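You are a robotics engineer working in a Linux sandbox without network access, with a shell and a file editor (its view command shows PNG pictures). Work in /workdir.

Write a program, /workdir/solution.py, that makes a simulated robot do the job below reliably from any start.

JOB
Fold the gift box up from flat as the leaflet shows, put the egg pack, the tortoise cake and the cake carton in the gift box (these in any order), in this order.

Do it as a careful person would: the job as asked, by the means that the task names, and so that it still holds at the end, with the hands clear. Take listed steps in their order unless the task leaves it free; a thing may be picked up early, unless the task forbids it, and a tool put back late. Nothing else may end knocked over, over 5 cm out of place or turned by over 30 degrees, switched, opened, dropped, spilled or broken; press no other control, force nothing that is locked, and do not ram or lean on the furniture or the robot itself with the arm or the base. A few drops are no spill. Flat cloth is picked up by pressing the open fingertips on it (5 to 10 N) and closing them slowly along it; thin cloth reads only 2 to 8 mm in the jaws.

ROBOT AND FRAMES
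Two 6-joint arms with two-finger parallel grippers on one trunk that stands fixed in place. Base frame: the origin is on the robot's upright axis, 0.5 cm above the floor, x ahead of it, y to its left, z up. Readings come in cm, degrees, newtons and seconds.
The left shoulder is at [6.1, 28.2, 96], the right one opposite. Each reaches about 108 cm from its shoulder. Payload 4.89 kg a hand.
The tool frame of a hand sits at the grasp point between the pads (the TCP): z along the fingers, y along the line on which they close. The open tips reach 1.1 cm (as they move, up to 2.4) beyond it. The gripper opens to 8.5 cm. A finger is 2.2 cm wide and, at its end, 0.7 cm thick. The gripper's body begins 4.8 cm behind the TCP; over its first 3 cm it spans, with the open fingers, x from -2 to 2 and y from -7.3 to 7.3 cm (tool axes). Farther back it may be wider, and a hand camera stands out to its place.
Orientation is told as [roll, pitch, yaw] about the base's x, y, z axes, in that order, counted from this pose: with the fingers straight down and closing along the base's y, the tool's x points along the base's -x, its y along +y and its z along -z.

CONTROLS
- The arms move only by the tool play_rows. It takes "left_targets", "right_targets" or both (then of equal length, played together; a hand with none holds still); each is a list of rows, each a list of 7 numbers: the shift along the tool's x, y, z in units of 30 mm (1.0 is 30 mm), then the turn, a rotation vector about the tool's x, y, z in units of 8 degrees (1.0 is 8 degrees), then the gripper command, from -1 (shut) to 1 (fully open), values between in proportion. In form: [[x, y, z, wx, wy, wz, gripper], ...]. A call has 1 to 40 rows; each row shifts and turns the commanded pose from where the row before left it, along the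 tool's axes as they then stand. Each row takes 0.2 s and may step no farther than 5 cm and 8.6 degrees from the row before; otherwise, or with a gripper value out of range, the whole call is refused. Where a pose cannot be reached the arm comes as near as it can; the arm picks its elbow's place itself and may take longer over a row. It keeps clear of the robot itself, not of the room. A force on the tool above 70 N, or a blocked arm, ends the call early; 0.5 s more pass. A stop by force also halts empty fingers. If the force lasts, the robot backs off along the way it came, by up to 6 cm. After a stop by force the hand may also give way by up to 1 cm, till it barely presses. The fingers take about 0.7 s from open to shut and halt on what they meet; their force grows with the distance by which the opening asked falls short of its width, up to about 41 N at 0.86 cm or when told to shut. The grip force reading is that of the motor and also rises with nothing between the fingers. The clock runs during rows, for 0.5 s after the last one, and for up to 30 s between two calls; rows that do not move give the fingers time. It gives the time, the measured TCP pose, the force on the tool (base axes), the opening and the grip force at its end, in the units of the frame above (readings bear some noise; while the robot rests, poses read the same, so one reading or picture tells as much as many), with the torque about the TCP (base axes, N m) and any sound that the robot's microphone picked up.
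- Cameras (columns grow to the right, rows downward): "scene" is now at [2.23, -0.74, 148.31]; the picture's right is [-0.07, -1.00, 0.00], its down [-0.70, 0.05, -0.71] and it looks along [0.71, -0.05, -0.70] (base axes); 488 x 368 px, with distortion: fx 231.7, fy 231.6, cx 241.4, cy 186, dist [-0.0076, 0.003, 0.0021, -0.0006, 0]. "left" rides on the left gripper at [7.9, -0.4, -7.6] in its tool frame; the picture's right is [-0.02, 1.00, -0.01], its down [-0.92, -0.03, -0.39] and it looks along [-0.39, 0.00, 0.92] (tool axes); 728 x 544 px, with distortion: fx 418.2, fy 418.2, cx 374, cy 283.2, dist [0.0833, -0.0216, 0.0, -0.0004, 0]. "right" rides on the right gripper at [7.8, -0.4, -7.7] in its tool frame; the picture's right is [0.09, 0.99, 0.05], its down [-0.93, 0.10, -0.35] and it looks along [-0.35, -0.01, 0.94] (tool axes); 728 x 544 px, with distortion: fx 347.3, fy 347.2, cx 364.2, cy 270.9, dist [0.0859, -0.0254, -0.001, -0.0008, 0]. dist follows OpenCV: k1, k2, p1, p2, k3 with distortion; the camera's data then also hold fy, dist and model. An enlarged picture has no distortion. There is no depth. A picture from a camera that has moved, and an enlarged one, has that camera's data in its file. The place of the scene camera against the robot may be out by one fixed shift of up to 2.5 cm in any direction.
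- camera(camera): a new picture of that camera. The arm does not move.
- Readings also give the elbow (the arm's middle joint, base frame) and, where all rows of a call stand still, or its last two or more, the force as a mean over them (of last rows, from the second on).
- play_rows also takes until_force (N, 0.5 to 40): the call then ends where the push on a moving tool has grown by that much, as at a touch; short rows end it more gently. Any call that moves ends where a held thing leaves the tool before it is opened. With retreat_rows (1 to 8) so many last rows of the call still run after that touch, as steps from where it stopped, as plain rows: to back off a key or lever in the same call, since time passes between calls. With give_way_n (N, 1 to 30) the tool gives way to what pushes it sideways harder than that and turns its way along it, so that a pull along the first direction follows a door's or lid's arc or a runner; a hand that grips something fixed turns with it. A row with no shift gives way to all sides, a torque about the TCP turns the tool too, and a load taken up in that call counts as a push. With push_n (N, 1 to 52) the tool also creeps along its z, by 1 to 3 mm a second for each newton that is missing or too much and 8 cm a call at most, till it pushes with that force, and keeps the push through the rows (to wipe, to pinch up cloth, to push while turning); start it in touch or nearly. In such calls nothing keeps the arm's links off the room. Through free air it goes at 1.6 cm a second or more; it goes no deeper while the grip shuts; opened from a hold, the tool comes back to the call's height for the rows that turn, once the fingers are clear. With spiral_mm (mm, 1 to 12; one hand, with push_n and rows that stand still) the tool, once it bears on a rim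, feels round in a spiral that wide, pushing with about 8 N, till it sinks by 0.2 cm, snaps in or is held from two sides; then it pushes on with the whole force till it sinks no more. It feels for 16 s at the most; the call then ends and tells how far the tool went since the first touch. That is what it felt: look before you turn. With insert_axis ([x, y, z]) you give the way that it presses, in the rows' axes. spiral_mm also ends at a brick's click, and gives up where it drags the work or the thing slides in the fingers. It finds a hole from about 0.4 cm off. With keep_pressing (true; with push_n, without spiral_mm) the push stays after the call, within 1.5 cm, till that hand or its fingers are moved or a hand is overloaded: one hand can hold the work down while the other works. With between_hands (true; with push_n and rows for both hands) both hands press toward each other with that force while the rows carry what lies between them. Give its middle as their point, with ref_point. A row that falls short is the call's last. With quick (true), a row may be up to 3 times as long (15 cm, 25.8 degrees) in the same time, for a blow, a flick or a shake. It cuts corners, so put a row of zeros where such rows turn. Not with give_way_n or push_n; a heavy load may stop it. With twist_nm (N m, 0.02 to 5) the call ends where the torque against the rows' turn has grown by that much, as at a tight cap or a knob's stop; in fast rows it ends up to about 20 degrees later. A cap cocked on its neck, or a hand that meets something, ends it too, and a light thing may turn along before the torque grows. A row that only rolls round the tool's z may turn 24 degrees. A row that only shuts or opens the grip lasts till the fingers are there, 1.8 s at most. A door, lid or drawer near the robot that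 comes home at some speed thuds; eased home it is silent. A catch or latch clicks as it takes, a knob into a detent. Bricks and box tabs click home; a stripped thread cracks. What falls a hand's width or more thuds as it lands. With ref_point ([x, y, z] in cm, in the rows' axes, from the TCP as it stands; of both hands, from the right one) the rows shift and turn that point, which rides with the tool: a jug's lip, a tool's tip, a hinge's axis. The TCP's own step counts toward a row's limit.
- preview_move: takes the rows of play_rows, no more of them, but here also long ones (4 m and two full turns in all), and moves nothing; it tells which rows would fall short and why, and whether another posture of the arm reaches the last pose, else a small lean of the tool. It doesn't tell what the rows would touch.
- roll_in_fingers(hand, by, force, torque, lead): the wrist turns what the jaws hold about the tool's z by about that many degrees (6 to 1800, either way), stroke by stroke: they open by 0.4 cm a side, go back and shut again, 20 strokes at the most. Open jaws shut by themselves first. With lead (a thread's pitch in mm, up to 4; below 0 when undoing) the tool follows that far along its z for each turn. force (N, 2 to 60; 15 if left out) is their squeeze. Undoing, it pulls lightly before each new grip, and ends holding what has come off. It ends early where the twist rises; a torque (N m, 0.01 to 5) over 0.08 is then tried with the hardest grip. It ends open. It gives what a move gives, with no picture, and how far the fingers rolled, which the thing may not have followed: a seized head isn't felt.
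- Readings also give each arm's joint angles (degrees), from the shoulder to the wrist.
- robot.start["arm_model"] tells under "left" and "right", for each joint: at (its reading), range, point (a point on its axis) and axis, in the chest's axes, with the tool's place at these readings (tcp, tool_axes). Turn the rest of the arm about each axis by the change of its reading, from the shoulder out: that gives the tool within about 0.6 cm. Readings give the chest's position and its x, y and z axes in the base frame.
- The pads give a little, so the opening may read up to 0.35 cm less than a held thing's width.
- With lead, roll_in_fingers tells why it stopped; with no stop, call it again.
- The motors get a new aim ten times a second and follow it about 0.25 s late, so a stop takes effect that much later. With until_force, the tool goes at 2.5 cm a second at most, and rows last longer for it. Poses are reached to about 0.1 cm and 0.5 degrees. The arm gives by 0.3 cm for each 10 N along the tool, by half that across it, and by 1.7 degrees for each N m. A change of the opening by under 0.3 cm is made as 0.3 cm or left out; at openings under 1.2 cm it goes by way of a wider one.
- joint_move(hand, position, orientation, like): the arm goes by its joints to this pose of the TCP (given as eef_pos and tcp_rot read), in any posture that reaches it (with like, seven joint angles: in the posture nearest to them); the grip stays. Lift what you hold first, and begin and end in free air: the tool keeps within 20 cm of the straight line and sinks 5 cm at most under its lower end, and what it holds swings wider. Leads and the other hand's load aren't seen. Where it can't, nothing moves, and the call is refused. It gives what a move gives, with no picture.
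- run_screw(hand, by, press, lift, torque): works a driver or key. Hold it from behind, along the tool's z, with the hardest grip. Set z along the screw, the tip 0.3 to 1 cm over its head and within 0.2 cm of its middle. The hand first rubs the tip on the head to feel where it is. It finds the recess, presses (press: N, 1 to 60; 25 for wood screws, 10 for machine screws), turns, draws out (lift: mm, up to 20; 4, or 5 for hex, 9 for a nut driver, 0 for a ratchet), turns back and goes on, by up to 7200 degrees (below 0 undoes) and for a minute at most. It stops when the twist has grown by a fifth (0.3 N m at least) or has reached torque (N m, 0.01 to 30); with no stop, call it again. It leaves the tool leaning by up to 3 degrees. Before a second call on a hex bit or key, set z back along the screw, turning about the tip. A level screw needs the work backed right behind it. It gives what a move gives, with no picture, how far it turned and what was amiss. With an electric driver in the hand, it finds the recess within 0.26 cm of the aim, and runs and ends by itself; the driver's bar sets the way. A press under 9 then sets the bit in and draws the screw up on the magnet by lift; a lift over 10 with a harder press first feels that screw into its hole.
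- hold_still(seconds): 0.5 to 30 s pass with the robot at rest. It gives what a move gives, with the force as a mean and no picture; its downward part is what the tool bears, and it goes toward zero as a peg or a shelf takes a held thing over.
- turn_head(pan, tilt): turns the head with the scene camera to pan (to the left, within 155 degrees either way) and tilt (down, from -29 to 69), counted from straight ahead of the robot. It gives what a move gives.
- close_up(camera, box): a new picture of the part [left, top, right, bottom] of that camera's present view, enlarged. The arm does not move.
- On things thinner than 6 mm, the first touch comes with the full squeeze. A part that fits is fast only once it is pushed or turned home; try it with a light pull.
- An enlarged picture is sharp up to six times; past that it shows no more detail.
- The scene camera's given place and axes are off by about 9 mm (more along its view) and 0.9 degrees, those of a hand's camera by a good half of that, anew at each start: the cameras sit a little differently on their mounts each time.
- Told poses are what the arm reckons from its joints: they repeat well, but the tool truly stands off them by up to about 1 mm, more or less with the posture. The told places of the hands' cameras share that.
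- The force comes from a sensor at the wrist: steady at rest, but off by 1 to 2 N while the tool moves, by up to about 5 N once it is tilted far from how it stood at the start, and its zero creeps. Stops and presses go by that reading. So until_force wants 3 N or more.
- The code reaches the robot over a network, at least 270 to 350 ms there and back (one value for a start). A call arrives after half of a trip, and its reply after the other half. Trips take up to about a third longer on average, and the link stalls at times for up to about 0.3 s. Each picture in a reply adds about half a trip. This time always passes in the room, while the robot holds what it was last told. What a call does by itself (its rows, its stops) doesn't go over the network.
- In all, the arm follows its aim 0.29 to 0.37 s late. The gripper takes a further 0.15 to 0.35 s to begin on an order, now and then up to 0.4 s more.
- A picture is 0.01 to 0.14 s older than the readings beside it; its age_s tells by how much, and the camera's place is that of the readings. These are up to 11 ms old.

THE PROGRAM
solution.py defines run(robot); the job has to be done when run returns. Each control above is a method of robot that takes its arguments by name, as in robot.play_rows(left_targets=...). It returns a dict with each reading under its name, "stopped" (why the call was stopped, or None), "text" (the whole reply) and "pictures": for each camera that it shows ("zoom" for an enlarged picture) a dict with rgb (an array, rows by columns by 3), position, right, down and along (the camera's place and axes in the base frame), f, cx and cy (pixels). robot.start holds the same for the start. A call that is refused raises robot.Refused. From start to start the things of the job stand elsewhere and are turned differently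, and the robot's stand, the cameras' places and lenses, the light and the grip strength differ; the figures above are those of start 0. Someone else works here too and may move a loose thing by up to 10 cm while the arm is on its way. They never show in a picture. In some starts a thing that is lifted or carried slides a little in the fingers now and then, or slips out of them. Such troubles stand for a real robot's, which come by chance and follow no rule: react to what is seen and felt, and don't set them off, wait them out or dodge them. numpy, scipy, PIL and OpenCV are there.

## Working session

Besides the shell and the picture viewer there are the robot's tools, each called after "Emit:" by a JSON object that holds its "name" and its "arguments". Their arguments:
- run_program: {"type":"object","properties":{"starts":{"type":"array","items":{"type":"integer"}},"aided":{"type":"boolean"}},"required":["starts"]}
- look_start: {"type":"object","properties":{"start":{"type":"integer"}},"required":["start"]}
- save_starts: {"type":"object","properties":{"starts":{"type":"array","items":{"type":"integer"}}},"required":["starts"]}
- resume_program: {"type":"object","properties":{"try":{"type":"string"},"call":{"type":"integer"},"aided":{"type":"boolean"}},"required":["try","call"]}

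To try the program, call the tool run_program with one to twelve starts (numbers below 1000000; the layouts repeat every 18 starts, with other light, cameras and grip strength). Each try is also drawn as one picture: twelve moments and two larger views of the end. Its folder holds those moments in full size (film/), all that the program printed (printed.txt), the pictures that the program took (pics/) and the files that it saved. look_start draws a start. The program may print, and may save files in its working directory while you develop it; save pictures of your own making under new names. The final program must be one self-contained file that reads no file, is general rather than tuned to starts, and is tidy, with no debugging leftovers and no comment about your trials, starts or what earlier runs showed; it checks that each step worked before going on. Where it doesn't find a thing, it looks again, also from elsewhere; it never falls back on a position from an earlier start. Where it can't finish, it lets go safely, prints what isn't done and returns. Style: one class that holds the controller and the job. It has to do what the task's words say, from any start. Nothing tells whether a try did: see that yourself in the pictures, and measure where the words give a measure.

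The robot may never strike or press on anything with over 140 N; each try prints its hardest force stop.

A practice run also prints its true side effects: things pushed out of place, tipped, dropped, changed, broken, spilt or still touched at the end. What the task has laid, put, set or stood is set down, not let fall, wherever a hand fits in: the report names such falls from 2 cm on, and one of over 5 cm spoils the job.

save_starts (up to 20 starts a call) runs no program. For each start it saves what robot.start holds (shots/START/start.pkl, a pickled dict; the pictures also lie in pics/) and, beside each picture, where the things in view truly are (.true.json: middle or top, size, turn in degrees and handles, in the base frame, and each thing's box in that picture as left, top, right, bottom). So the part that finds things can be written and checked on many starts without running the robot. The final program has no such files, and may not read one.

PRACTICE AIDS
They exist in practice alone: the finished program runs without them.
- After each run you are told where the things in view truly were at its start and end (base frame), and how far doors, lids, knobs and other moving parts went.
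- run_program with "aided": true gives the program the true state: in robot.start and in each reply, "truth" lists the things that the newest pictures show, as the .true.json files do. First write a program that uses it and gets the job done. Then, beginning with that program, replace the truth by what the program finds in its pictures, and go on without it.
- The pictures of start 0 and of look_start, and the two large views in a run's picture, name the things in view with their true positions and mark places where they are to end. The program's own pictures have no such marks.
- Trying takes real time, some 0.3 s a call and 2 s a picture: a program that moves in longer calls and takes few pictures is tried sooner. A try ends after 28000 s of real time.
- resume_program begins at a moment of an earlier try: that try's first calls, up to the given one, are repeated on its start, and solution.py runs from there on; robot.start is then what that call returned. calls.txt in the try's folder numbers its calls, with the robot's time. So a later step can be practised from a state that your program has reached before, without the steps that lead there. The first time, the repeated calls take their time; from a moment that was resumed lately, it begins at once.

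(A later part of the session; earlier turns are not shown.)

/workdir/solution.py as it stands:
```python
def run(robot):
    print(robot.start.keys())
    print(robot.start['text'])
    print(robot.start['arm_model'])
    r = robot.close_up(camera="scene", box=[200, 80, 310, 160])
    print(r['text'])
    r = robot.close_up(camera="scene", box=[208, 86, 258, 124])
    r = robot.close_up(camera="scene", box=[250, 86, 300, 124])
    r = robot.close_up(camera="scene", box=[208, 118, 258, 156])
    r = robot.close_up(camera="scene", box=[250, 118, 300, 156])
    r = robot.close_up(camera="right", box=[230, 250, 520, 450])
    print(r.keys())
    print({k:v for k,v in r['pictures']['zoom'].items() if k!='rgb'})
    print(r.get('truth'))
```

View /workdir/runs/002_start0/film.png

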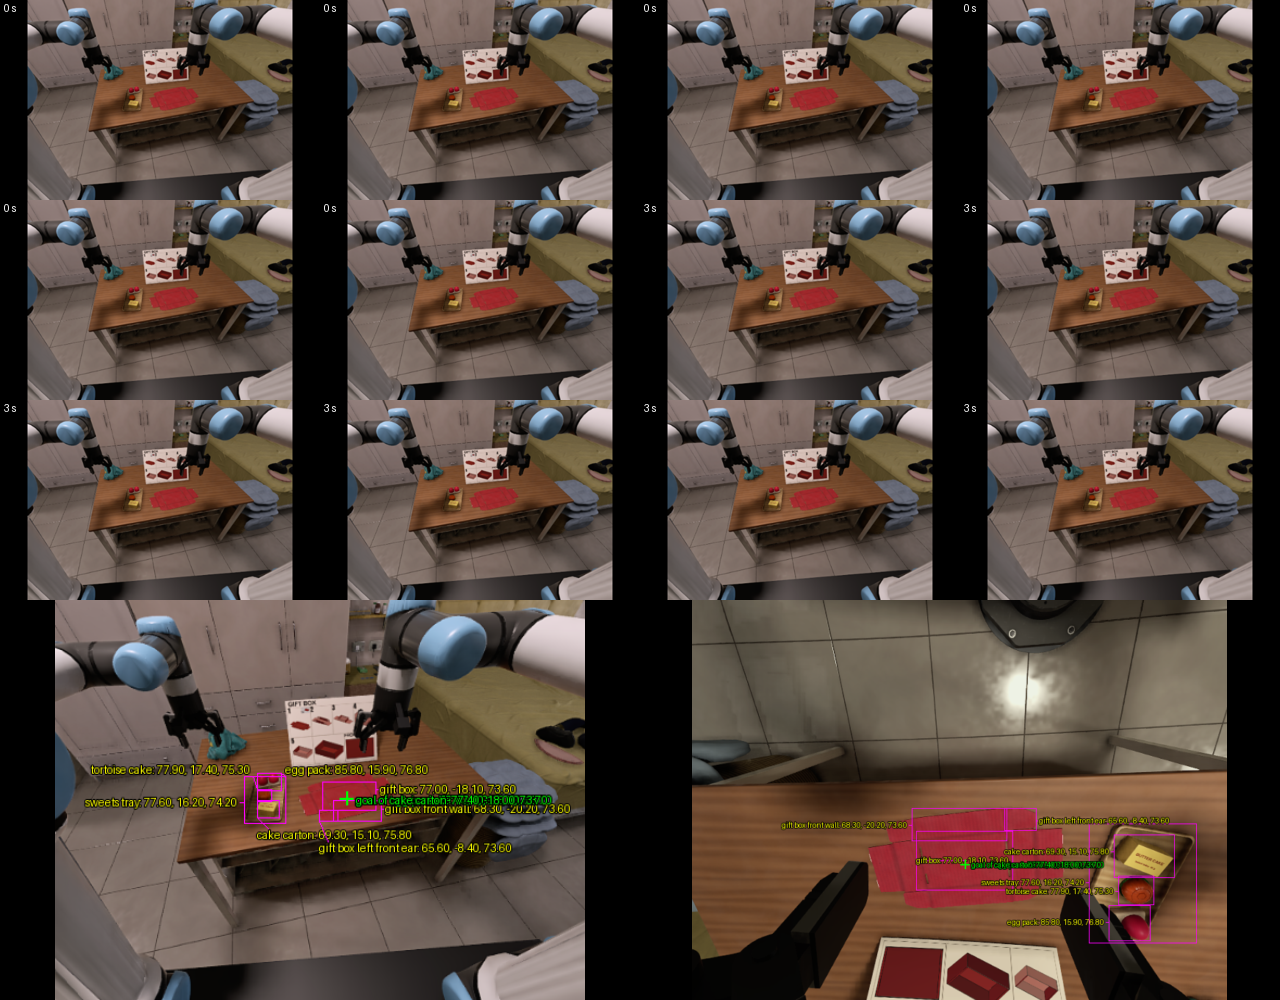

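View /workdir/runs/002_start0/pics/001_zoom.png

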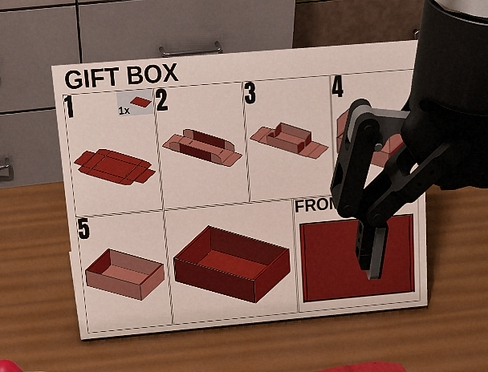

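View /workdir/runs/002_start0/pics/006_zoom.png

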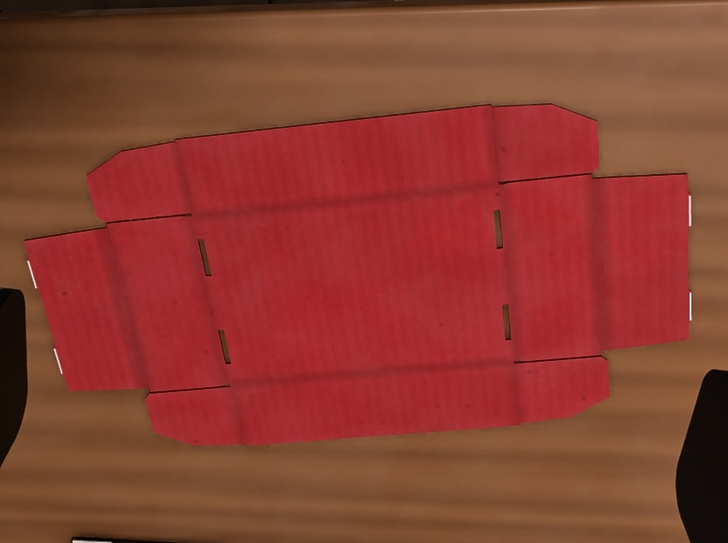

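```bash
cd /workdir; cat > summ.py <<'EOF'
import json,glob,pickle
for s in range(18):
    th={}
    for c in ['scene','left','right']:
        for t in json.load(open(f'shots/{s}/pics/000_{c}.true.json'))['things']:
            th[t['name']]=t
    st=pickle.load(open(f'shots/{s}/start.pkl','rb'))
    print(s, st['left_eef_pos'], st['right_eef_pos'], st['head pan, tilt'], [ (c, st['pictures'][c]['rgb'].shape[:2], st['pictures'][c]['f']) for c in st['pictures']])
    for n,t in th.items():
        if 'inside' in n or 'size' in t:
            print('    ',n,t.get('centre',t.get('top')),t.get('size'),t.get('yaw'))
        else:
            print('    ',n,t.get('pivot'))
EOF
python3 summ.py
```

```text
0 [66.27, 29.23, 108.01] [52.52, -19.47, 113.05] [-3.9, 44.6] [('scene', (368, 488), 231.7), ('right', (544, 728), 347.3), ('left', (544, 728), 418.2)]
     gift box [77.0, -18.1, 73.6] [19.1, 12.7, 0.2] -76.0
     egg pack [85.8, 15.9, 76.8] [9.9, 5.1, 5.7] 106.0
     gift box inside [77.4, -18.0, 73.7] [15.2, 10.1] -76.0
     tortoise cake [77.9, 17.4, 75.3] [5.8, 5.8, 2.6] -14.0
     cake carton [69.3, 15.1, 75.8] [7.0, 4.6, 3.7] 74.0
     sweets tray [77.6, 16.2, 74.2] [14.2, 26.7, 1.4] -92.0
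     gift box front wall [70.8, -19.6, 73.6]
     gift box left front ear [66.0, -11.1, 73.6]
1 [51.24, 22.72, 110.62] [66.73, -29.39, 107.18] [-4.4, 43.1] [('scene', (368, 488), 220.1), ('right', (544, 728), 437.5), ('left', (544, 728), 381.7)]
     gift box [84.1, -18.1, 73.8] [19.1, 12.7, 0.2] -79.0
     egg pack [86.4, 17.6, 76.7] [10.1, 5.2, 5.2] -54.0
     gift box inside [84.5, -18.0, 73.9] [15.2, 10.1] -79.0
     tortoise cake [77.4, 15.8, 75.4] [5.6, 5.6, 2.6] -105.0
     cake carton [70.2, 11.1, 76.0] [8.0, 5.4, 3.8] 94.0
     gift box right front ear [77.1, -29.0, 73.8]
     gift box front wall [77.8, -19.3, 73.8]
     gift box right outer wall [86.0, -27.5, 73.8]
     gift box right wall top [87.0, -32.6, 73.8]
     gift box right inner wall [87.1, -33.0, 73.8]
     gift box left front ear [73.4, -10.7, 73.8]
     gift box left outer wall [82.2, -8.7, 73.8]
     gift box right back ear [94.7, -25.5, 73.8]
     gift box back wall [90.3, -16.8, 73.8]
     gift box left wall top [81.1, -3.6, 73.8]
2 [58.33, 19.35, 109.82] [51.25, -22.71, 113.24] [0.2, 47.6] [('scene', (368, 488), 212.4), ('right', (544, 728), 388.0), ('left', (544, 728), 429.9)]
     gift box [79.9, -20.3, 73.6] [19.1, 12.7, 0.2] -57.0
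     egg pack [71.8, 16.9, 76.7] [10.3, 5.2, 5.5] 118.0
     gift box inside [80.2, -20.1, 73.7] [15.2, 10.1] -57.0
     tortoise cake [63.0, 15.4, 75.2] [5.7, 5.7, 2.4] -174.0
     cake carton [55.3, 13.4, 75.9] [8.0, 5.3, 3.9] 113.0
     sweets tray [63.0, 14.2, 74.2] [14.8, 27.5, 1.4] -80.0
     gift box left front ear [67.2, -17.5, 73.6]
3 [67.79, 43.21, 108.7] [55.07, -10.33, 109.75] [-7.3, 59.8] [('scene', (368, 488), 244.4), ('right', (544, 728), 385.1), ('left', (544, 728), 361.7)]
     gift box [42.8, -9.6, 73.3] [19.1, 12.7, 0.2] -87.0
     egg pack [51.9, 23.9, 76.5] [9.8, 5.0, 5.9] -99.0
     gift box inside [43.1, -9.6, 73.4] [15.2, 10.1] -87.0
     tortoise cake [44.9, 24.4, 74.8] [5.9, 5.9, 2.5] 179.0
     cake carton [36.4, 26.2, 75.4] [7.2, 4.8, 3.7] 100.0
     gift box leaflet [74.8, -7.2, 86.4] [42.0, 19.3, 26.5] -91.0
     gift box back wall [49.1, -9.3, 73.3]
     teal toddler t-shirt None
     gift box right back ear [52.2, -18.5, 73.3]
     gift box left back ear [51.2, 0.2, 73.3]
     gift box right outer wall [43.3, -19.2, 73.3]
     gift box left outer wall [42.2, -0.1, 73.3]
     gift box right wall top [43.6, -24.4, 73.3]
     gift box left wall top [41.9, 5.1, 73.3]
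     gift box right inner wall [43.6, -24.9, 73.3]
     gift box front wall [36.4, -10.0, 73.3]
4 [68.85, 29.38, 105.87] [50.54, -24.26, 109.48] [0.0, 57.0] [('scene', (368, 488), 254.9), ('right', (544, 728), 404.7), ('left', (544, 728), 432.0)]
     gift box [47.8, -19.3, 73.7] [19.1, 12.7, 0.2] -81.0
     egg pack [52.0, 17.8, 76.8] [9.3, 4.7, 5.5] -76.0
     gift box inside [48.2, -19.3, 73.8] [15.2, 10.1] -81.0
     tortoise cake [42.7, 15.3, 75.4] [5.2, 5.2, 2.6] -17.0
     cake carton [36.0, 10.9, 75.9] [7.3, 4.9, 3.7] -75.0
     teal toddler t-shirt None
     gift box right outer wall [49.4, -28.8, 73.7]
     gift box back wall [54.1, -18.3, 73.7]
     gift box right back ear [58.2, -27.1, 73.7]
     gift box right wall top [50.2, -33.9, 73.7]
     gift box front wall [41.6, -20.4, 73.7]
     gift box right inner wall [50.3, -34.4, 73.7]
     gift box right front ear [40.5, -30.0, 73.7]
     gift box left outer wall [46.3, -9.9, 73.7]
     gift box leaflet [78.7, -13.9, 86.9] [42.0, 19.3, 26.5] -80.0
     gift box left back ear [55.2, -8.6, 73.7]
5 [55.35, 9.06, 112.63] [47.82, -35.31, 104.55] [-13.7, 52.0] [('scene', (368, 488), 251.4), ('right', (544, 728), 412.3), ('left', (544, 728), 398.1)]
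     gift box [48.5, -25.5, 73.9] [19.1, 12.7, 0.2] -105.0
     egg pack [68.9, 3.5, 77.1] [9.4, 4.8, 5.8] 77.0
     gift box inside [48.9, -25.6, 74.0] [15.2, 10.1] -105.0
     tortoise cake [61.4, 5.1, 75.5] [5.3, 5.3, 2.6] -75.0
     cake carton [53.9, 6.7, 76.1] [7.6, 5.1, 3.9] 73.0
     gift box right outer wall [46.0, -34.7, 73.9]
     gift box right wall top [44.7, -39.8, 73.9]
     gift box right back ear [54.8, -36.8, 73.9]
     gift box right inner wall [44.6, -40.2, 73.9]
     gift box right front ear [37.4, -32.2, 73.9]
     gift box back wall [54.6, -27.1, 73.9]
     gift box front wall [42.3, -23.9, 73.9]
     gift box left outer wall [50.9, -16.2, 73.9]
     gift box left back ear [59.6, -18.7, 73.9]
     sweets tray [61.0, 5.6, 74.4] [15.4, 25.2, 1.2] -101.0
     gift box left front ear [42.1, -14.2, 73.9]
6 [51.95, 21.03, 104.23] [62.74, -33.2, 110.62] [-7.3, 54.9] [('scene', (368, 488), 222.7), ('right', (544, 728), 397.4), ('left', (544, 728), 358.6)]
     gift box [48.7, -20.3, 75.0] [19.1, 12.7, 0.2] -94.0
     egg pack [62.9, 18.4, 78.2] [9.3, 4.8, 5.7] 107.0
     gift box inside [49.1, -20.4, 75.1] [15.2, 10.1] -94.0
     tortoise cake [54.1, 15.1, 76.5] [5.5, 5.5, 2.4] -53.0
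     cake carton [46.3, 10.5, 77.1] [7.4, 4.9, 3.5] -67.0
     sweets tray [55.4, 15.2, 75.6] [13.9, 28.8, 1.4] -64.0
     gift box leaflet [82.0, -23.2, 88.2] [42.0, 19.3, 26.5] -96.0
     gift box right back ear [57.1, -30.3, 75.0]
     gift box left inner wall [49.7, -5.1, 75.0]
     gift box back wall [55.1, -20.8, 75.0]
     gift box right outer wall [48.1, -29.9, 75.0]
     gift box right wall top [47.8, -35.1, 75.0]
     gift box right inner wall [47.8, -35.6, 75.0]
     gift box left wall top [49.7, -5.6, 75.0]
     gift box left outer wall [49.4, -10.8, 75.0]
     gift box left back ear [58.3, -11.6, 75.0]
7 [65.83, 20.19, 105.16] [50.99, -32.49, 105.86] [-7.6, 57.5] [('scene', (368, 488), 224.4), ('right', (544, 728), 401.5), ('left', (544, 728), 368.0)]
     gift box [50.8, -22.1, 74.2] [19.1, 12.7, 0.2] -80.0
     egg pack [54.1, 18.3, 77.2] [9.7, 4.9, 5.2] -56.0
     gift box inside [51.2, -22.1, 74.3] [15.2, 10.1] -80.0
     tortoise cake [47.6, 14.3, 76.0] [5.4, 5.4, 2.8] -117.0
     cake carton [37.8, 13.7, 76.4] [7.9, 5.2, 3.6] 65.0
     gift box right outer wall [52.5, -31.6, 74.2]
     gift box right wall top [53.5, -36.7, 74.2]
     gift box right front ear [43.6, -33.0, 74.2]
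     gift box right inner wall [53.5, -37.1, 74.2]
     gift box right back ear [61.3, -29.7, 74.2]
     gift box front wall [44.5, -23.3, 74.2]
     gift box back wall [57.0, -21.0, 74.2]
     sweets tray [46.4, 15.1, 74.8] [14.1, 28.9, 1.4] -73.0
     gift box left outer wall [49.0, -12.7, 74.2]
     gift box left front ear [40.2, -14.6, 74.2]
     gift box left back ear [57.9, -11.3, 74.2]
8 [61.14, 35.4, 106.03] [54.95, -11.11, 111.96] [8.3, 52.1] [('scene', (368, 488), 263.1), ('right', (544, 728), 425.9), ('left', (544, 728), 384.5)]
     gift box [55.9, -11.0, 74.8] [19.1, 12.7, 0.2] -77.0
     egg pack [61.2, 25.7, 77.9] [9.1, 4.6, 5.5] 100.0
     gift box inside [56.3, -10.9, 74.9] [15.2, 10.1] -77.0
     tortoise cake [53.2, 26.2, 76.4] [5.7, 5.7, 2.5] -82.0
     cake carton [44.1, 25.6, 77.1] [7.6, 5.1, 3.8] 154.0
     sweets tray [52.5, 25.9, 75.4] [15.6, 28.7, 1.4] -86.0
     gift box front wall [49.7, -12.4, 74.8]
     gift box back wall [62.1, -9.6, 74.8]
     gift box left outer wall [53.8, -1.6, 74.8]
     gift box right outer wall [58.0, -20.3, 74.8]
     gift box left front ear [45.1, -3.8, 74.8]
     gift box right front ear [49.2, -22.1, 74.8]
     gift box left wall top [52.7, 3.4, 74.8]
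     gift box right wall top [59.2, -25.4, 74.8]
     gift box left back ear [62.6, 0.1, 74.8]
     gift box right back ear [66.7, -18.1, 74.8]
9 [53.85, 15.78, 109.05] [51.83, -21.3, 111.44] [2.4, 48.8] [('scene', (368, 488), 242.6), ('right', (544, 728), 382.5), ('left', (544, 728), 338.3)]
     gift box [64.9, -17.8, 73.6] [19.1, 12.7, 0.2] -87.0
     egg pack [72.0, 11.8, 76.7] [9.4, 4.8, 5.5] -88.0
     gift box inside [65.3, -17.8, 73.7] [15.2, 10.1] -87.0
     tortoise cake [62.7, 15.6, 75.2] [5.2, 5.2, 2.5] -22.0
     cake carton [56.0, 16.6, 75.7] [7.3, 4.9, 3.5] -102.0
     sweets tray [63.4, 15.1, 74.1] [14.8, 26.8, 1.2] -105.0
     gift box front wall [58.5, -18.2, 73.6]
     gift box right front ear [56.4, -27.6, 73.6]
     gift box left inner wall [64.0, -2.6, 73.6]
     gift box left front ear [55.3, -9.0, 73.6]
     gift box right outer wall [65.4, -27.4, 73.6]
     gift box left wall top [64.0, -3.0, 73.6]
     gift box right wall top [65.7, -32.5, 73.6]
     gift box left outer wall [64.3, -8.2, 73.6]
     gift box right inner wall [65.8, -33.0, 73.6]
     gift box back wall [71.2, -17.4, 73.6]
10 [53.29, 17.31, 113.12] [55.36, -29.17, 112.54] [-5.4, 51.6] [('scene', (368, 488), 253.5), ('right', (544, 728), 400.0), ('left', (544, 728), 344.5)]
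     gift box [53.7, -19.0, 75.1] [19.1, 12.7, 0.2] -100.0
     egg pack [69.2, 17.3, 78.0] [9.1, 4.6, 5.3] 86.0
     gift box inside [54.1, -19.1, 75.2] [15.2, 10.1] -100.0
     tortoise cake [60.1, 18.4, 76.7] [5.3, 5.3, 2.7] 26.0
     cake carton [52.6, 19.5, 77.3] [7.4, 4.9, 3.9] 99.0
     gift box right outer wall [52.1, -28.5, 75.1]
     gift box right back ear [61.0, -29.8, 75.1]
     gift box right wall top [51.2, -33.6, 75.1]
     sweets tray [59.7, 17.9, 75.6] [14.0, 25.1, 1.3] -97.0
     gift box right inner wall [51.1, -34.1, 75.1]
     gift box back wall [60.0, -20.1, 75.1]
     gift box right front ear [43.2, -26.7, 75.1]
     gift box front wall [47.5, -18.0, 75.1]
     gift box left inner wall [56.3, -4.0, 75.1]
     gift box leaflet [85.6, -20.0, 88.2] [42.0, 19.3, 26.5] -93.0
     gift box left outer wall [55.4, -9.6, 75.1]
11 [57.66, 26.86, 113.03] [61.95, -28.8, 110.44] [0.0, 51.1] [('scene', (368, 488), 203.4), ('right', (544, 728), 362.7), ('left', (544, 728), 370.7)]
     gift box [52.1, -17.8, 73.8] [19.1, 12.7, 0.2] -95.0
     egg pack [67.0, 17.7, 76.7] [10.1, 5.1, 5.2] 90.0
     gift box inside [52.5, -17.8, 73.9] [15.2, 10.1] -95.0
     tortoise cake [59.2, 16.6, 75.3] [5.7, 5.7, 2.5] 105.0
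     cake carton [50.1, 15.9, 76.1] [7.0, 4.6, 3.9] -77.0
     gift box leaflet [84.0, -22.7, 87.0] [42.0, 19.3, 26.5] -104.0
     gift box right back ear [60.2, -27.9, 73.8]
     gift box back wall [58.4, -18.4, 73.8]
     gift box right outer wall [51.2, -27.3, 73.8]
     gift box right wall top [50.7, -32.5, 73.8]
     gift box right inner wall [50.7, -32.9, 73.8]
     sweets tray [58.1, 16.7, 74.4] [14.4, 27.8, 1.2] -80.0
     gift box right front ear [42.3, -26.2, 73.8]
     gift box front wall [45.8, -17.2, 73.8]
     gift box left back ear [62.0, -9.3, 73.8]
     gift box left outer wall [53.0, -8.2, 73.8]
12 [54.59, 12.72, 114.21] [59.2, -38.77, 108.27] [-1.6, 56.2] [('scene', (368, 488), 264.1), ('right', (544, 728), 351.5), ('left', (544, 728), 396.6)]
     gift box [51.8, -23.7, 74.5] [19.1, 12.7, 0.2] -87.0
     egg pack [62.8, 5.7, 77.8] [9.4, 4.8, 5.9] 76.0
     gift box inside [52.2, -23.7, 74.6] [15.2, 10.1] -87.0
     tortoise cake [54.2, 8.0, 76.2] [5.5, 5.5, 2.7] -58.0
     cake carton [46.9, 13.5, 76.7] [8.0, 5.3, 3.8] 161.0
     gift box right back ear [61.3, -32.6, 74.5]
     gift box right wall top [52.6, -38.5, 74.5]
     gift box right inner wall [52.6, -39.0, 74.5]
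     gift box right outer wall [52.3, -33.3, 74.5]
     gift box back wall [58.1, -23.4, 74.5]
     gift box right front ear [43.3, -33.6, 74.5]
     gift box leaflet [84.0, -22.9, 87.7] [42.0, 19.3, 26.5] -77.0
     sweets tray [54.4, 9.4, 75.1] [15.8, 26.7, 1.3] -112.0
     gift box front wall [45.4, -24.1, 74.5]
     gift box left back ear [60.3, -13.9, 74.5]
     gift box left inner wall [51.0, -8.5, 74.5]
13 [63.47, 32.54, 105.77] [63.84, -31.42, 106.16] [-4.4, 49.2] [('scene', (368, 488), 205.4), ('right', (544, 728), 384.1), ('left', (544, 728), 375.7)]
     gift box [60.8, -18.4, 73.4] [19.1, 12.7, 0.2] -98.0
     egg pack [77.3, 17.0, 76.6] [9.8, 5.0, 5.7] 92.0
     gift box inside [61.2, -18.5, 73.5] [15.2, 10.1] -98.0
     tortoise cake [65.4, 18.5, 75.0] [6.0, 6.0, 2.4] 178.0
     cake carton [57.3, 19.6, 75.5] [7.5, 5.0, 3.5] -83.0
     gift box right back ear [68.3, -29.0, 73.4]
     gift box right outer wall [59.4, -27.9, 73.4]
     gift box right wall top [58.7, -33.0, 73.4]
     gift box right inner wall [58.6, -33.5, 73.4]
     gift box back wall [67.1, -19.3, 73.4]
     sweets tray [66.6, 18.0, 74.0] [14.2, 29.1, 1.4] -92.0
     gift box right front ear [50.5, -26.4, 73.4]
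     gift box front wall [54.5, -17.5, 73.4]
     gift box leaflet [94.9, -18.7, 86.6] [42.0, 19.3, 26.5] -93.0
     gift box left back ear [71.0, -10.5, 73.4]
     gift box left outer wall [62.2, -8.9, 73.4]
14 [55.08, 35.77, 109.45] [53.33, -17.26, 102.03] [2.4, 58.3] [('scene', (368, 488), 193.6), ('right', (544, 728), 388.5), ('left', (544, 728), 402.6)]
     gift box [45.5, -13.2, 73.2] [19.1, 12.7, 0.2] -87.0
     egg pack [51.8, 21.6, 76.2] [10.1, 5.1, 5.4] 121.0
     gift box inside [45.9, -13.2, 73.3] [15.2, 10.1] -87.0
     tortoise cake [42.9, 22.1, 74.9] [6.0, 6.0, 2.8] -36.0
     cake carton [34.1, 20.7, 75.3] [6.9, 4.6, 3.5] 17.0
     gift box back wall [51.8, -12.9, 73.2]
     gift box right back ear [55.0, -22.1, 73.2]
     gift box right outer wall [46.0, -22.8, 73.2]
     gift box right wall top [46.3, -28.0, 73.2]
     gift box right inner wall [46.3, -28.4, 73.2]
     gift box left back ear [54.0, -3.4, 73.2]
     gift box front wall [39.1, -13.5, 73.2]
     gift box leaflet [79.0, -7.7, 86.4] [42.0, 19.3, 26.5] -83.0
     gift box right front ear [37.0, -23.0, 73.2]
     gift box left outer wall [45.0, -3.6, 73.2]
     gift box left wall top [44.7, 1.6, 73.2]
15 [47.39, -2.2, 110.72] [57.14, -53.33, 109.04] [-20.1, 56.4] [('scene', (368, 488), 210.9), ('right', (544, 728), 365.2), ('left', (544, 728), 358.0)]
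     gift box [42.2, -35.9, 73.9] [19.1, 12.7, 0.2] -101.0
     egg pack [58.1, -1.6, 77.1] [10.3, 5.3, 5.9] -75.0
     gift box inside [42.6, -36.0, 74.0] [15.2, 10.1] -101.0
     tortoise cake [48.8, -2.8, 75.5] [5.3, 5.3, 2.7] 159.0
     cake carton [39.3, -5.0, 76.0] [6.9, 4.6, 3.6] 84.0
     gift box leaflet [76.1, -39.1, 87.0] [42.0, 19.3, 26.5] -106.0
     gift box right back ear [49.3, -46.8, 73.9]
     sweets tray [49.0, -3.8, 74.4] [14.1, 29.2, 1.4] -81.0
     gift box back wall [48.4, -37.1, 73.9]
     gift box right wall top [39.4, -50.4, 73.9]
     gift box right outer wall [40.4, -45.3, 73.9]
     gift box right inner wall [39.3, -50.9, 73.9]
     gift box left inner wall [45.0, -20.9, 73.9]
     gift box left wall top [45.0, -21.4, 73.9]
     gift box left outer wall [44.0, -26.5, 73.9]
     gift box left front ear [35.1, -25.0, 73.9]
16 [64.18, 35.45, 105.67] [59.75, -26.86, 112.02] [14.1, 45.6] [('scene', (368, 488), 240.6), ('right', (544, 728), 395.7), ('left', (544, 728), 334.5)]
     gift box [47.8, -15.2, 74.4] [19.1, 12.7, 0.2] -87.0
     egg pack [59.5, 19.8, 77.4] [10.5, 5.4, 5.4] 88.0
     gift box inside [48.2, -15.2, 74.5] [15.2, 10.1] -87.0
     tortoise cake [50.2, 21.5, 75.9] [6.0, 6.0, 2.5] -139.0
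     cake carton [42.5, 24.2, 76.6] [7.4, 4.9, 3.9] -128.0
     sweets tray [50.1, 20.9, 74.9] [15.0, 28.0, 1.2] -104.0
     gift box leaflet [80.1, -14.9, 87.6] [42.0, 19.3, 26.5] -80.0
     gift box right back ear [57.3, -24.1, 74.4]
     teal toddler t-shirt None
     gift box right outer wall [48.4, -24.8, 74.4]
     gift box right wall top [48.6, -30.0, 74.4]
     gift box back wall [54.2, -14.9, 74.4]
     gift box right inner wall [48.7, -30.5, 74.4]
     gift box right front ear [39.4, -25.1, 74.4]
     gift box front wall [41.5, -15.6, 74.4]
     gift box left back ear [56.3, -5.4, 74.4]
17 [56.67, 21.61, 105.77] [49.72, -25.91, 108.56] [-6.8, 52.6] [('scene', (368, 488), 239.4), ('right', (544, 728), 416.2), ('left', (544, 728), 384.5)]
     gift box [59.8, -19.8, 74.4] [19.1, 12.7, 0.2] -83.0
     egg pack [66.4, 16.6, 77.4] [9.6, 4.9, 5.3] -122.0
     gift box inside [60.2, -19.8, 74.5] [15.2, 10.1] -83.0
     tortoise cake [56.6, 16.1, 76.0] [5.2, 5.2, 2.4] 60.0
     cake carton [47.8, 18.0, 76.8] [7.4, 4.9, 4.0] -171.0
     sweets tray [57.0, 17.0, 75.0] [15.6, 28.7, 1.4] -100.0
     gift box front wall [53.5, -20.6, 74.4]
     gift box right front ear [52.1, -30.2, 74.4]
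     gift box right outer wall [61.1, -29.3, 74.4]
     gift box right wall top [61.7, -34.5, 74.4]
     gift box right inner wall [61.8, -34.9, 74.4]
     gift box left front ear [49.7, -11.7, 74.4]
     gift box left inner wall [57.9, -4.7, 74.4]
     gift box left outer wall [58.6, -10.3, 74.4]
     gift box back wall [66.1, -19.0, 74.4]
     gift box right back ear [70.0, -27.9, 74.4]
```

```bash
cd /workdir; python3 - <<'EOF'
import pickle, numpy as np, cv2, json
ims=[]
for s in range(18):
    st=pickle.load(open(f'shots/{s}/start.pkl','rb'))
    im=st['pictures']['scene']['rgb'][:, :, ::-1].copy()
    cv2.putText(im,str(s),(5,25),0,0.8,(0,255,255),2)
    ims.append(im)
for k in range(2):
    g=np.vstack([np.hstack(ims[k*9+i*3:k*9+i*3+3]) for i in range(3)])
    cv2.imwrite(f'pics/scenes{k}.png',g)
th={}
for c in ['scene','left','right']:
    for t in json.load(open(f'shots/17/pics/000_{c}.true.json'))['things']:
        th[t['name']]=t
for t in th.values(): print(t)
EOF
```

```text
{'name': 'gift box', 'centre': [59.8, -19.8, 74.4], 'size': [19.1, 12.7, 0.2], 'yaw': -83.0, 'tilt': 0, 'foot_top_z': [74.3, 74.5], 'box': [340, 205, 537, 342]}
{'name': 'egg pack', 'centre': [66.4, 16.6, 77.4], 'size': [9.6, 4.9, 5.3], 'yaw': -122.0, 'tilt': 0, 'foot_top_z': [74.8, 80.1]}
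{'name': 'gift box inside', 'top': [60.2, -19.8, 74.5], 'size': [15.2, 10.1], 'yaw': -83.0}
{'name': 'tortoise cake', 'centre': [56.6, 16.1, 76.0], 'size': [5.2, 5.2, 2.4], 'yaw': 60.0, 'tilt': 0, 'foot_top_z': [74.8, 77.2]}
{'name': 'cake carton', 'centre': [47.8, 18.0, 76.8], 'size': [7.4, 4.9, 4.0], 'yaw': -171.0, 'tilt': 0, 'foot_top_z': [74.8, 78.8]}
{'name': 'sweets tray', 'centre': [57.0, 17.0, 75.0], 'size': [15.6, 28.7, 1.4], 'yaw': -100.0, 'tilt': 0, 'foot_top_z': [74.3, 75.7], 'box': [695, 291, 731, 370]}
{'name': 'gift box front wall', 'centre': [51.0, -21.0, 74.4], 'moves': 'turns', 'axis': [-0.13, 0.99, 0.0], 'pivot': [53.5, -20.6, 74.4], 'now': 0.0, 'shut_open': [90.0, 0.0], 'box': [332, 150, 535, 235]}
{'name': 'gift box right front ear', 'centre': [52.7, -33.0, 74.4], 'handles': [[53.4, -35.3, 74.4]], 'moves': 'turns', 'axis': [-0.99, -0.13, 0.0], 'pivot': [52.1, -30.2, 74.4], 'now': 0.0, 'shut_open': [90.0, 0.0], 'box': [277, 185, 342, 241]}
{'name': 'gift box right outer wall', 'centre': [61.4, -31.9, 74.4], 'moves': 'turns', 'axis': [-0.99, -0.13, 0.0], 'pivot': [61.1, -29.3, 74.4], 'now': 0.0, 'shut_open': [90.0, 0.0], 'box': [290, 234, 361, 348]}
{'name': 'gift box right wall top', 'centre': [61.8, -34.7, 74.4], 'moves': 'turns', 'axis': [-0.99, -0.13, 0.0], 'pivot': [61.7, -34.5, 74.4], 'now': 0.0, 'shut_open': [90.0, 0.0], 'box': [287, 245, 315, 346]}
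{'name': 'gift box right inner wall', 'centre': [62.1, -37.5, 74.4], 'handles': [[62.4, -39.2, 74.4]], 'moves': 'turns', 'axis': [-0.99, -0.13, 0.0], 'pivot': [61.8, -34.9, 74.4], 'now': 0.0, 'shut_open': [90.0, 0.0], 'box': [240, 245, 311, 350]}
{'name': 'gift box left front ear', 'centre': [49.6, -8.9, 74.4], 'handles': [[49.6, -6.5, 74.4]], 'moves': 'turns', 'axis': [0.99, 0.13, 0.0], 'pivot': [49.7, -11.7, 74.4], 'now': 0.0, 'shut_open': [90.0, 0.0], 'box': [534, 146, 604, 204]}
{'name': 'gift box left inner wall', 'centre': [57.5, -2.1, 74.4], 'handles': [[57.3, -0.4, 74.4]], 'moves': 'turns', 'axis': [0.99, 0.13, 0.0], 'pivot': [57.9, -4.7, 74.4], 'now': 0.0, 'shut_open': [90.0, 0.0], 'box': [593, 192, 660, 312]}
{'name': 'gift box left outer wall', 'centre': [58.3, -7.7, 74.4], 'moves': 'turns', 'axis': [0.99, 0.13, 0.0], 'pivot': [58.6, -10.3, 74.4], 'now': 0.0, 'shut_open': [90.0, 0.0], 'box': [536, 195, 596, 322]}
{'name': 'gift box back wall', 'centre': [68.7, -18.7, 74.4], 'moves': 'turns', 'axis': [0.13, -0.99, 0.0], 'pivot': [66.1, -19.0, 74.4], 'now': 0.0, 'shut_open': [90.0, 0.0], 'box': [362, 321, 535, 379]}
{'name': 'gift box right back ear', 'centre': [70.1, -30.7, 74.4], 'handles': [[70.0, -33.1, 74.4]], 'moves': 'turns', 'axis': [-0.99, -0.13, 0.0], 'pivot': [70.0, -27.9, 74.4], 'now': 0.0, 'shut_open': [90.0, 0.0], 'box': [313, 342, 369, 379]}
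```

View /workdir/pics/scenes0.png

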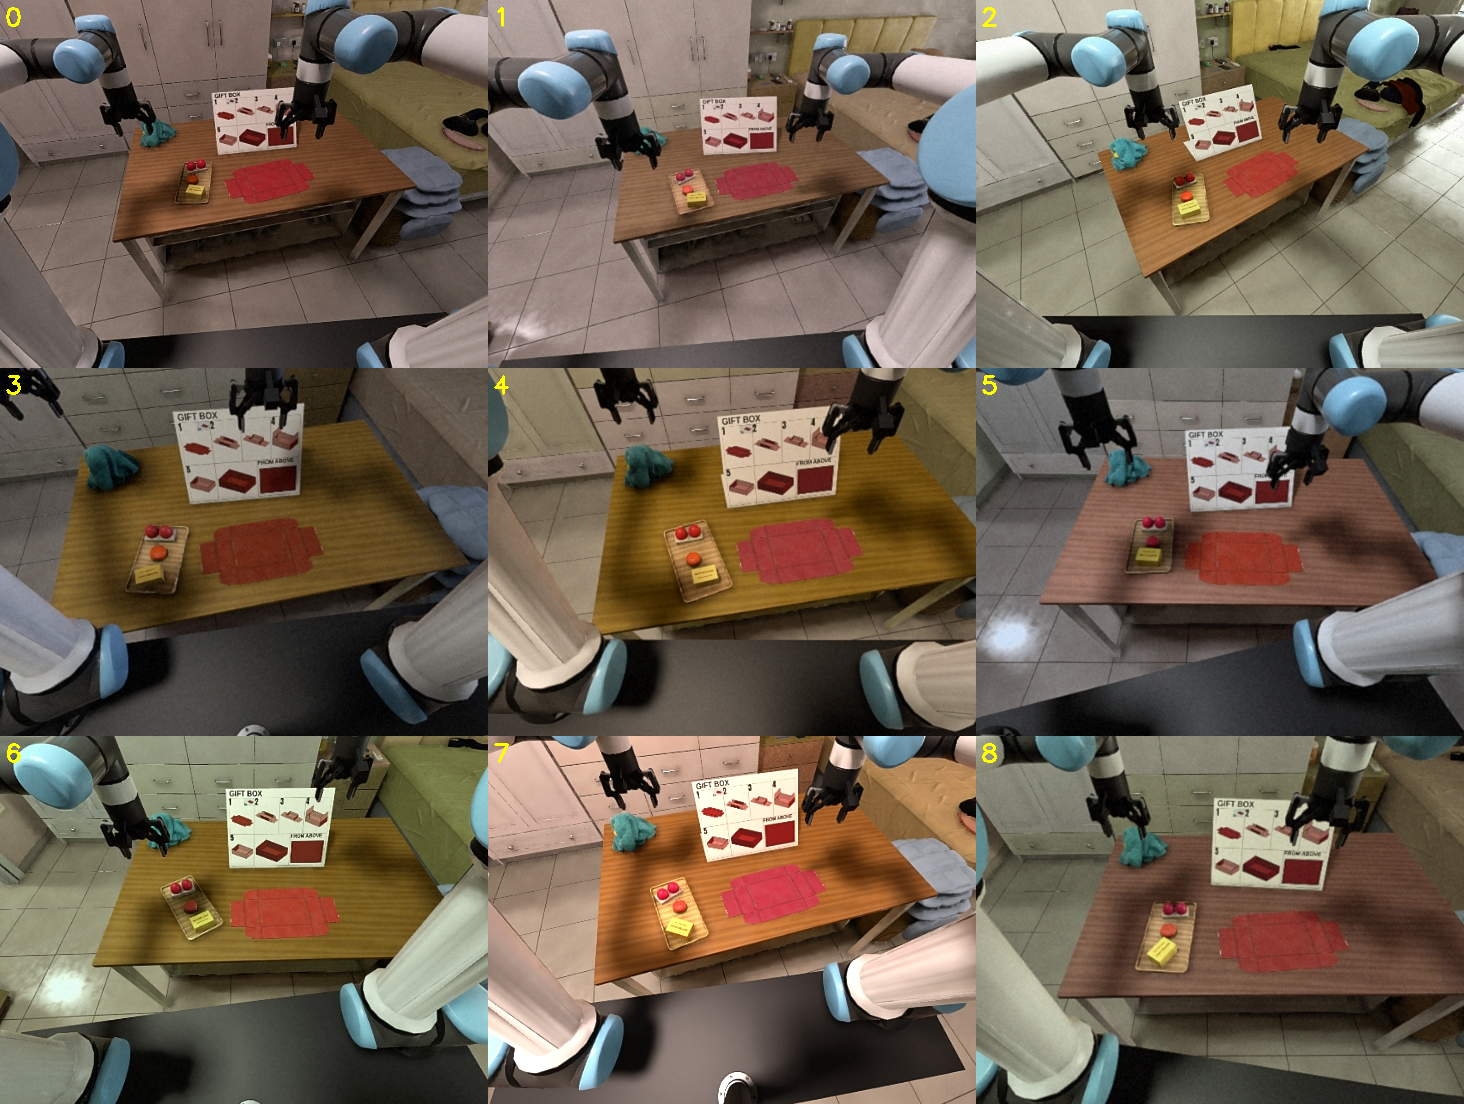

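View /workdir/pics/scenes1.png

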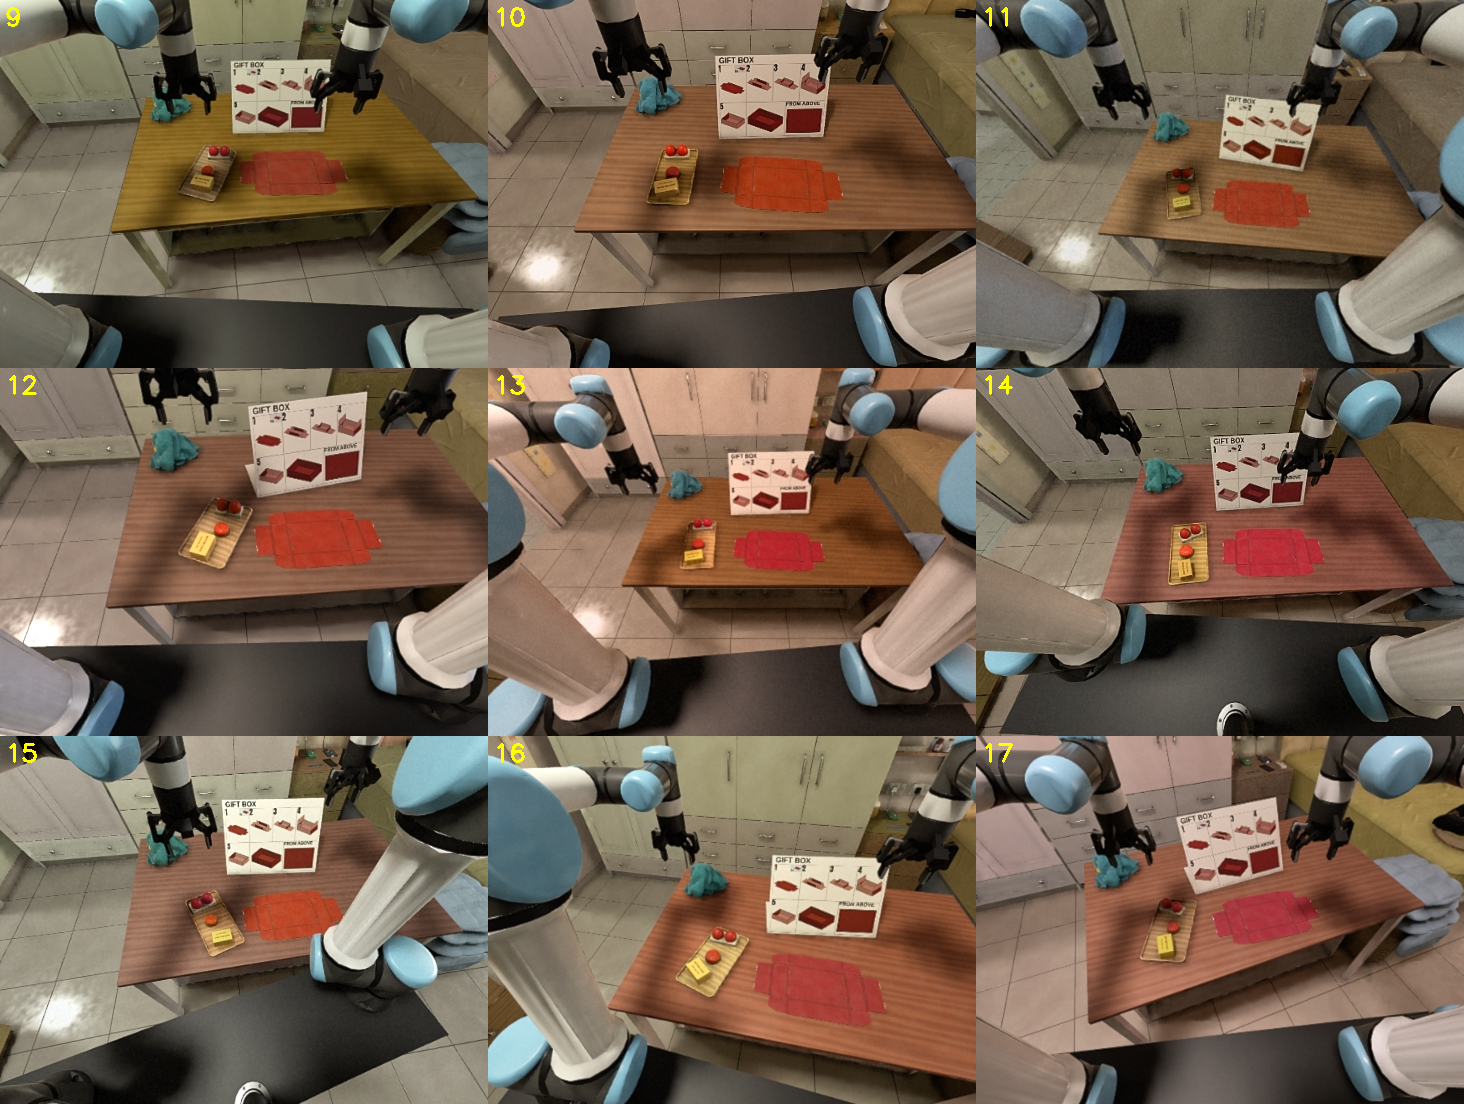

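```bash
mkdir -p /workdir/dev; cd /workdir; cat > dev/lib.py <<'EOF'
import numpy as np, time
from scipy.spatial.transform import Rotation as Rot
np.set_printoptions(precision=2, suppress=True, linewidth=200)
DOWN = np.diag([-1.0, 1.0, -1.0])
def rot(axis, deg):
    a = np.asarray(axis, float)
    return Rot.from_rotvec(a / np.linalg.norm(a) * np.radians(deg)).as_matrix()
X, Y, Z = np.eye(3)

class Ctl:
    def __init__(self, robot):
        self.robot = robot
        self.last = robot.start
        if 'left_eef_pos' not in self.last:
            self.last = robot.hold_still(seconds=0.5)
        self.cmd = {}
        self.grip = {}
        for h in ('left', 'right'):
            self.cmd[h] = self.pose(h)
            self.grip[h] = float(np.clip(self.last[h + '_grip_width'], 0, 8.5))
            if self.grip[h] < 0.3: self.grip[h] = 0
        self.o = np.zeros(3); self.B = np.eye(3)
    def pose(self, h):
        r = self.last
        return np.array(r[h + '_eef_pos'], float), Rot.from_euler('xyz', r[h + '_tcp_rot'], degrees=True).as_matrix() @ DOWN
    def frame(self, o, yaw):
        self.o = np.array(o, float); self.B = rot(Z, yaw)
    def W(self, p): return self.o + self.B @ np.asarray(p, float)
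    def L(self, p): return self.B.T @ (np.asarray(p, float) - self.o)
    def show(self, tag=''):
        r = self.last
        s = f"[{tag}] t={r['t']} stop={r['stopped']}"
        for h in ('left', 'right'):
            s += f" | {h[0]} p={self.L(r[h+'_eef_pos'])} F={self.B.T @ np.array(r[h+'_contact_force'])} w={r[h+'_grip_width']}"
        print(s)
    def go(self, left=None, right=None, step=4.0, turn=8.0, tag='', **kw):
        """left/right: lists of (p, R, grip) in the box frame; equal length when both"""
        paths = {h: w for h, w in (('left', left), ('right', right)) if w}
        n = len(next(iter(paths.values())))
        rows = {h: [] for h in paths}; poses = {h: [] for h in paths}
        cur = {h: (*self.cmd[h], self.grip[h]) for h in paths}
        for i in range(n):
            tg = {}; k = 1
            for h in paths:
                p, R, g = paths[h][i]
                p0, R0, g0 = cur[h]
                p = p0 if p is None else self.W(p); R = R0 if R is None else self.B @ R; g = g0 if g is None else g
                w = Rot.from_matrix(R0.T @ R).as_rotvec()
                tg[h] = (p, R, g, w)
                k = max(k, int(np.ceil(np.linalg.norm(p - p0) / step - 1e-6)), int(np.ceil(np.degrees(np.linalg.norm(w)) / turn - 1e-6)))
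            for h in paths:
                p, R, g, w = tg[h]; p0, R0, g0 = cur[h]
                for j in range(k):
                    Rj = R0 @ Rot.from_rotvec(w * j / k).as_matrix()
                    gj = g0 + (g - g0) * (j + 1) / k
                    rows[h].append([*map(float, Rj.T @ (p - p0) / k / 3.0), *map(float, np.degrees(w) / k / 8.0), float(np.clip(gj / 4.25 - 1, -1, 1))])
                    poses[h].append((p0 + (p - p0) * (j + 1) / k, R0 @ Rot.from_rotvec(w * (j + 1) / k).as_matrix(), gj))
                cur[h] = (p, R, g)
        m = len(next(iter(rows.values())))
        for a in range(0, m, 40):
            self.last = self.robot.play_rows(**{h + '_targets': rows[h][a:a + 40] for h in paths}, **kw)
            for h in paths:
                p, R, g = poses[h][min(a + 40, m) - 1]
                self.cmd[h] = (p, R); self.grip[h] = g
            if self.last['stopped']:
                for h in paths: self.cmd[h] = self.pose(h)
                break
        self.show(tag)
        return self.last
    def truth(self, cam='scene', tag='', box=None):
        r = self.robot.camera(camera=cam) if box is None else self.robot.close_up(camera=cam, box=box)
        s = f'   <{tag}> '
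        for t in r.get('truth', []):
            if 'now' in t and 'gift' in t['name']:
                s += ''.join(w[0] for w in t['name'].split()[2:]).upper() + f"={t['now']:.0f} "
            elif t['name'] == 'gift box':
                s += f"box={self.L(t['centre'])} yaw={t['yaw']} tilt={t['tilt']} "
        print(s)
        return r
    def peek(self, tag='', p=(0, 0, 3), half=24):
        c = self.scene
        d = self.W(p) - c['position']; z = d @ c['along']
        u = c['cx'] + c['f'] * (d @ c['right']) / z; v = c['cy'] + c['f'] * (d @ c['down']) / z
        w = c['f'] * half / z
        return self.truth('scene', tag, [int(u - w), int(v - w * .75), int(u + w), int(v + w * .75)])
def tool(yaw, lean=0, lean_dir=0):
    """yaw 0: camera toward the box's -Y, fingers close along X. lean: the body leans toward lean_dir (deg in box frame)"""
    d = np.array([np.cos(np.radians(lean_dir)), np.sin(np.radians(lean_dir)), 0])
    return rot(np.cross(Z, d), lean) @ rot(Z, yaw + 90) @ DOWN
def thing(r, name):
    return next(t for t in r['truth'] if t['name'] == name)
EOF
cat > dev/e1.py <<'EOF'
def run(robot):
    c = Ctl(robot); c.scene = robot.start['pictures']['scene']
    b = thing(robot.start, 'gift box')
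    c.frame([*b['centre'][:2], b['foot_top_z'][0]], b['yaw'])
    t0=time.time()
    r = c.go(right=[((0, 7.8, 22), tool(0, 22, 90), 8.5)], tag='top')
    print(time.time()-t0, r.keys(), r['pictures'].keys()); print(r['text'])
    c.truth('right')
    c.truth('right', box=[364, 100, 728, 373])
    r = c.go(right=[((0, 5, 30), tool(0, 40, -90), 8.5)], tag='leaflet')
    c.truth('right')
    c.truth('right', box=[100, 100, 400, 325])
    c.truth('right', box=[350, 100, 650, 325])
    r = c.go(right=[((0, -14, 10), tool(0), 0), ((0, -14, 4), tool(0), 0)], tag='above')
    r = c.go(right=[((0, -14, 1), tool(0), 0)], step=0.2, until_force=4, tag='touch table')
    print(r['text'])
    r = c.go(right=[(None, None, None)]*3, tag='still')
    print(r['text'])
    r = c.go(right=[((0, -14, 4), tool(0), 0), ((0, 0, 4), tool(0), 0)], tag='above')
    r = c.go(right=[((0, 0, 1), tool(0), 0)], step=0.2, until_force=4, tag='touch card')
    r = c.go(right=[(None, None, None)]*3, tag='still')
    p = c.L(c.cmd['right'][0])
    for dz in (0.1, 0.2, 0.3, 0.3, 0.1, 0, -0.1, -0.2, -0.5):
        c.go(right=[(p - Z * dz, None, None)] * 3, tag=f'dz {dz}')
    c.truth('right')
    c.peek()
EOF
cat > mk.sh <<'EOF'
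#!/bin/bash
cd /workdir; cat dev/lib.py dev/$1.py > solution.py
EOF
chmod +x mk.sh; ./mk.sh e1
```

```text
(no output)
```

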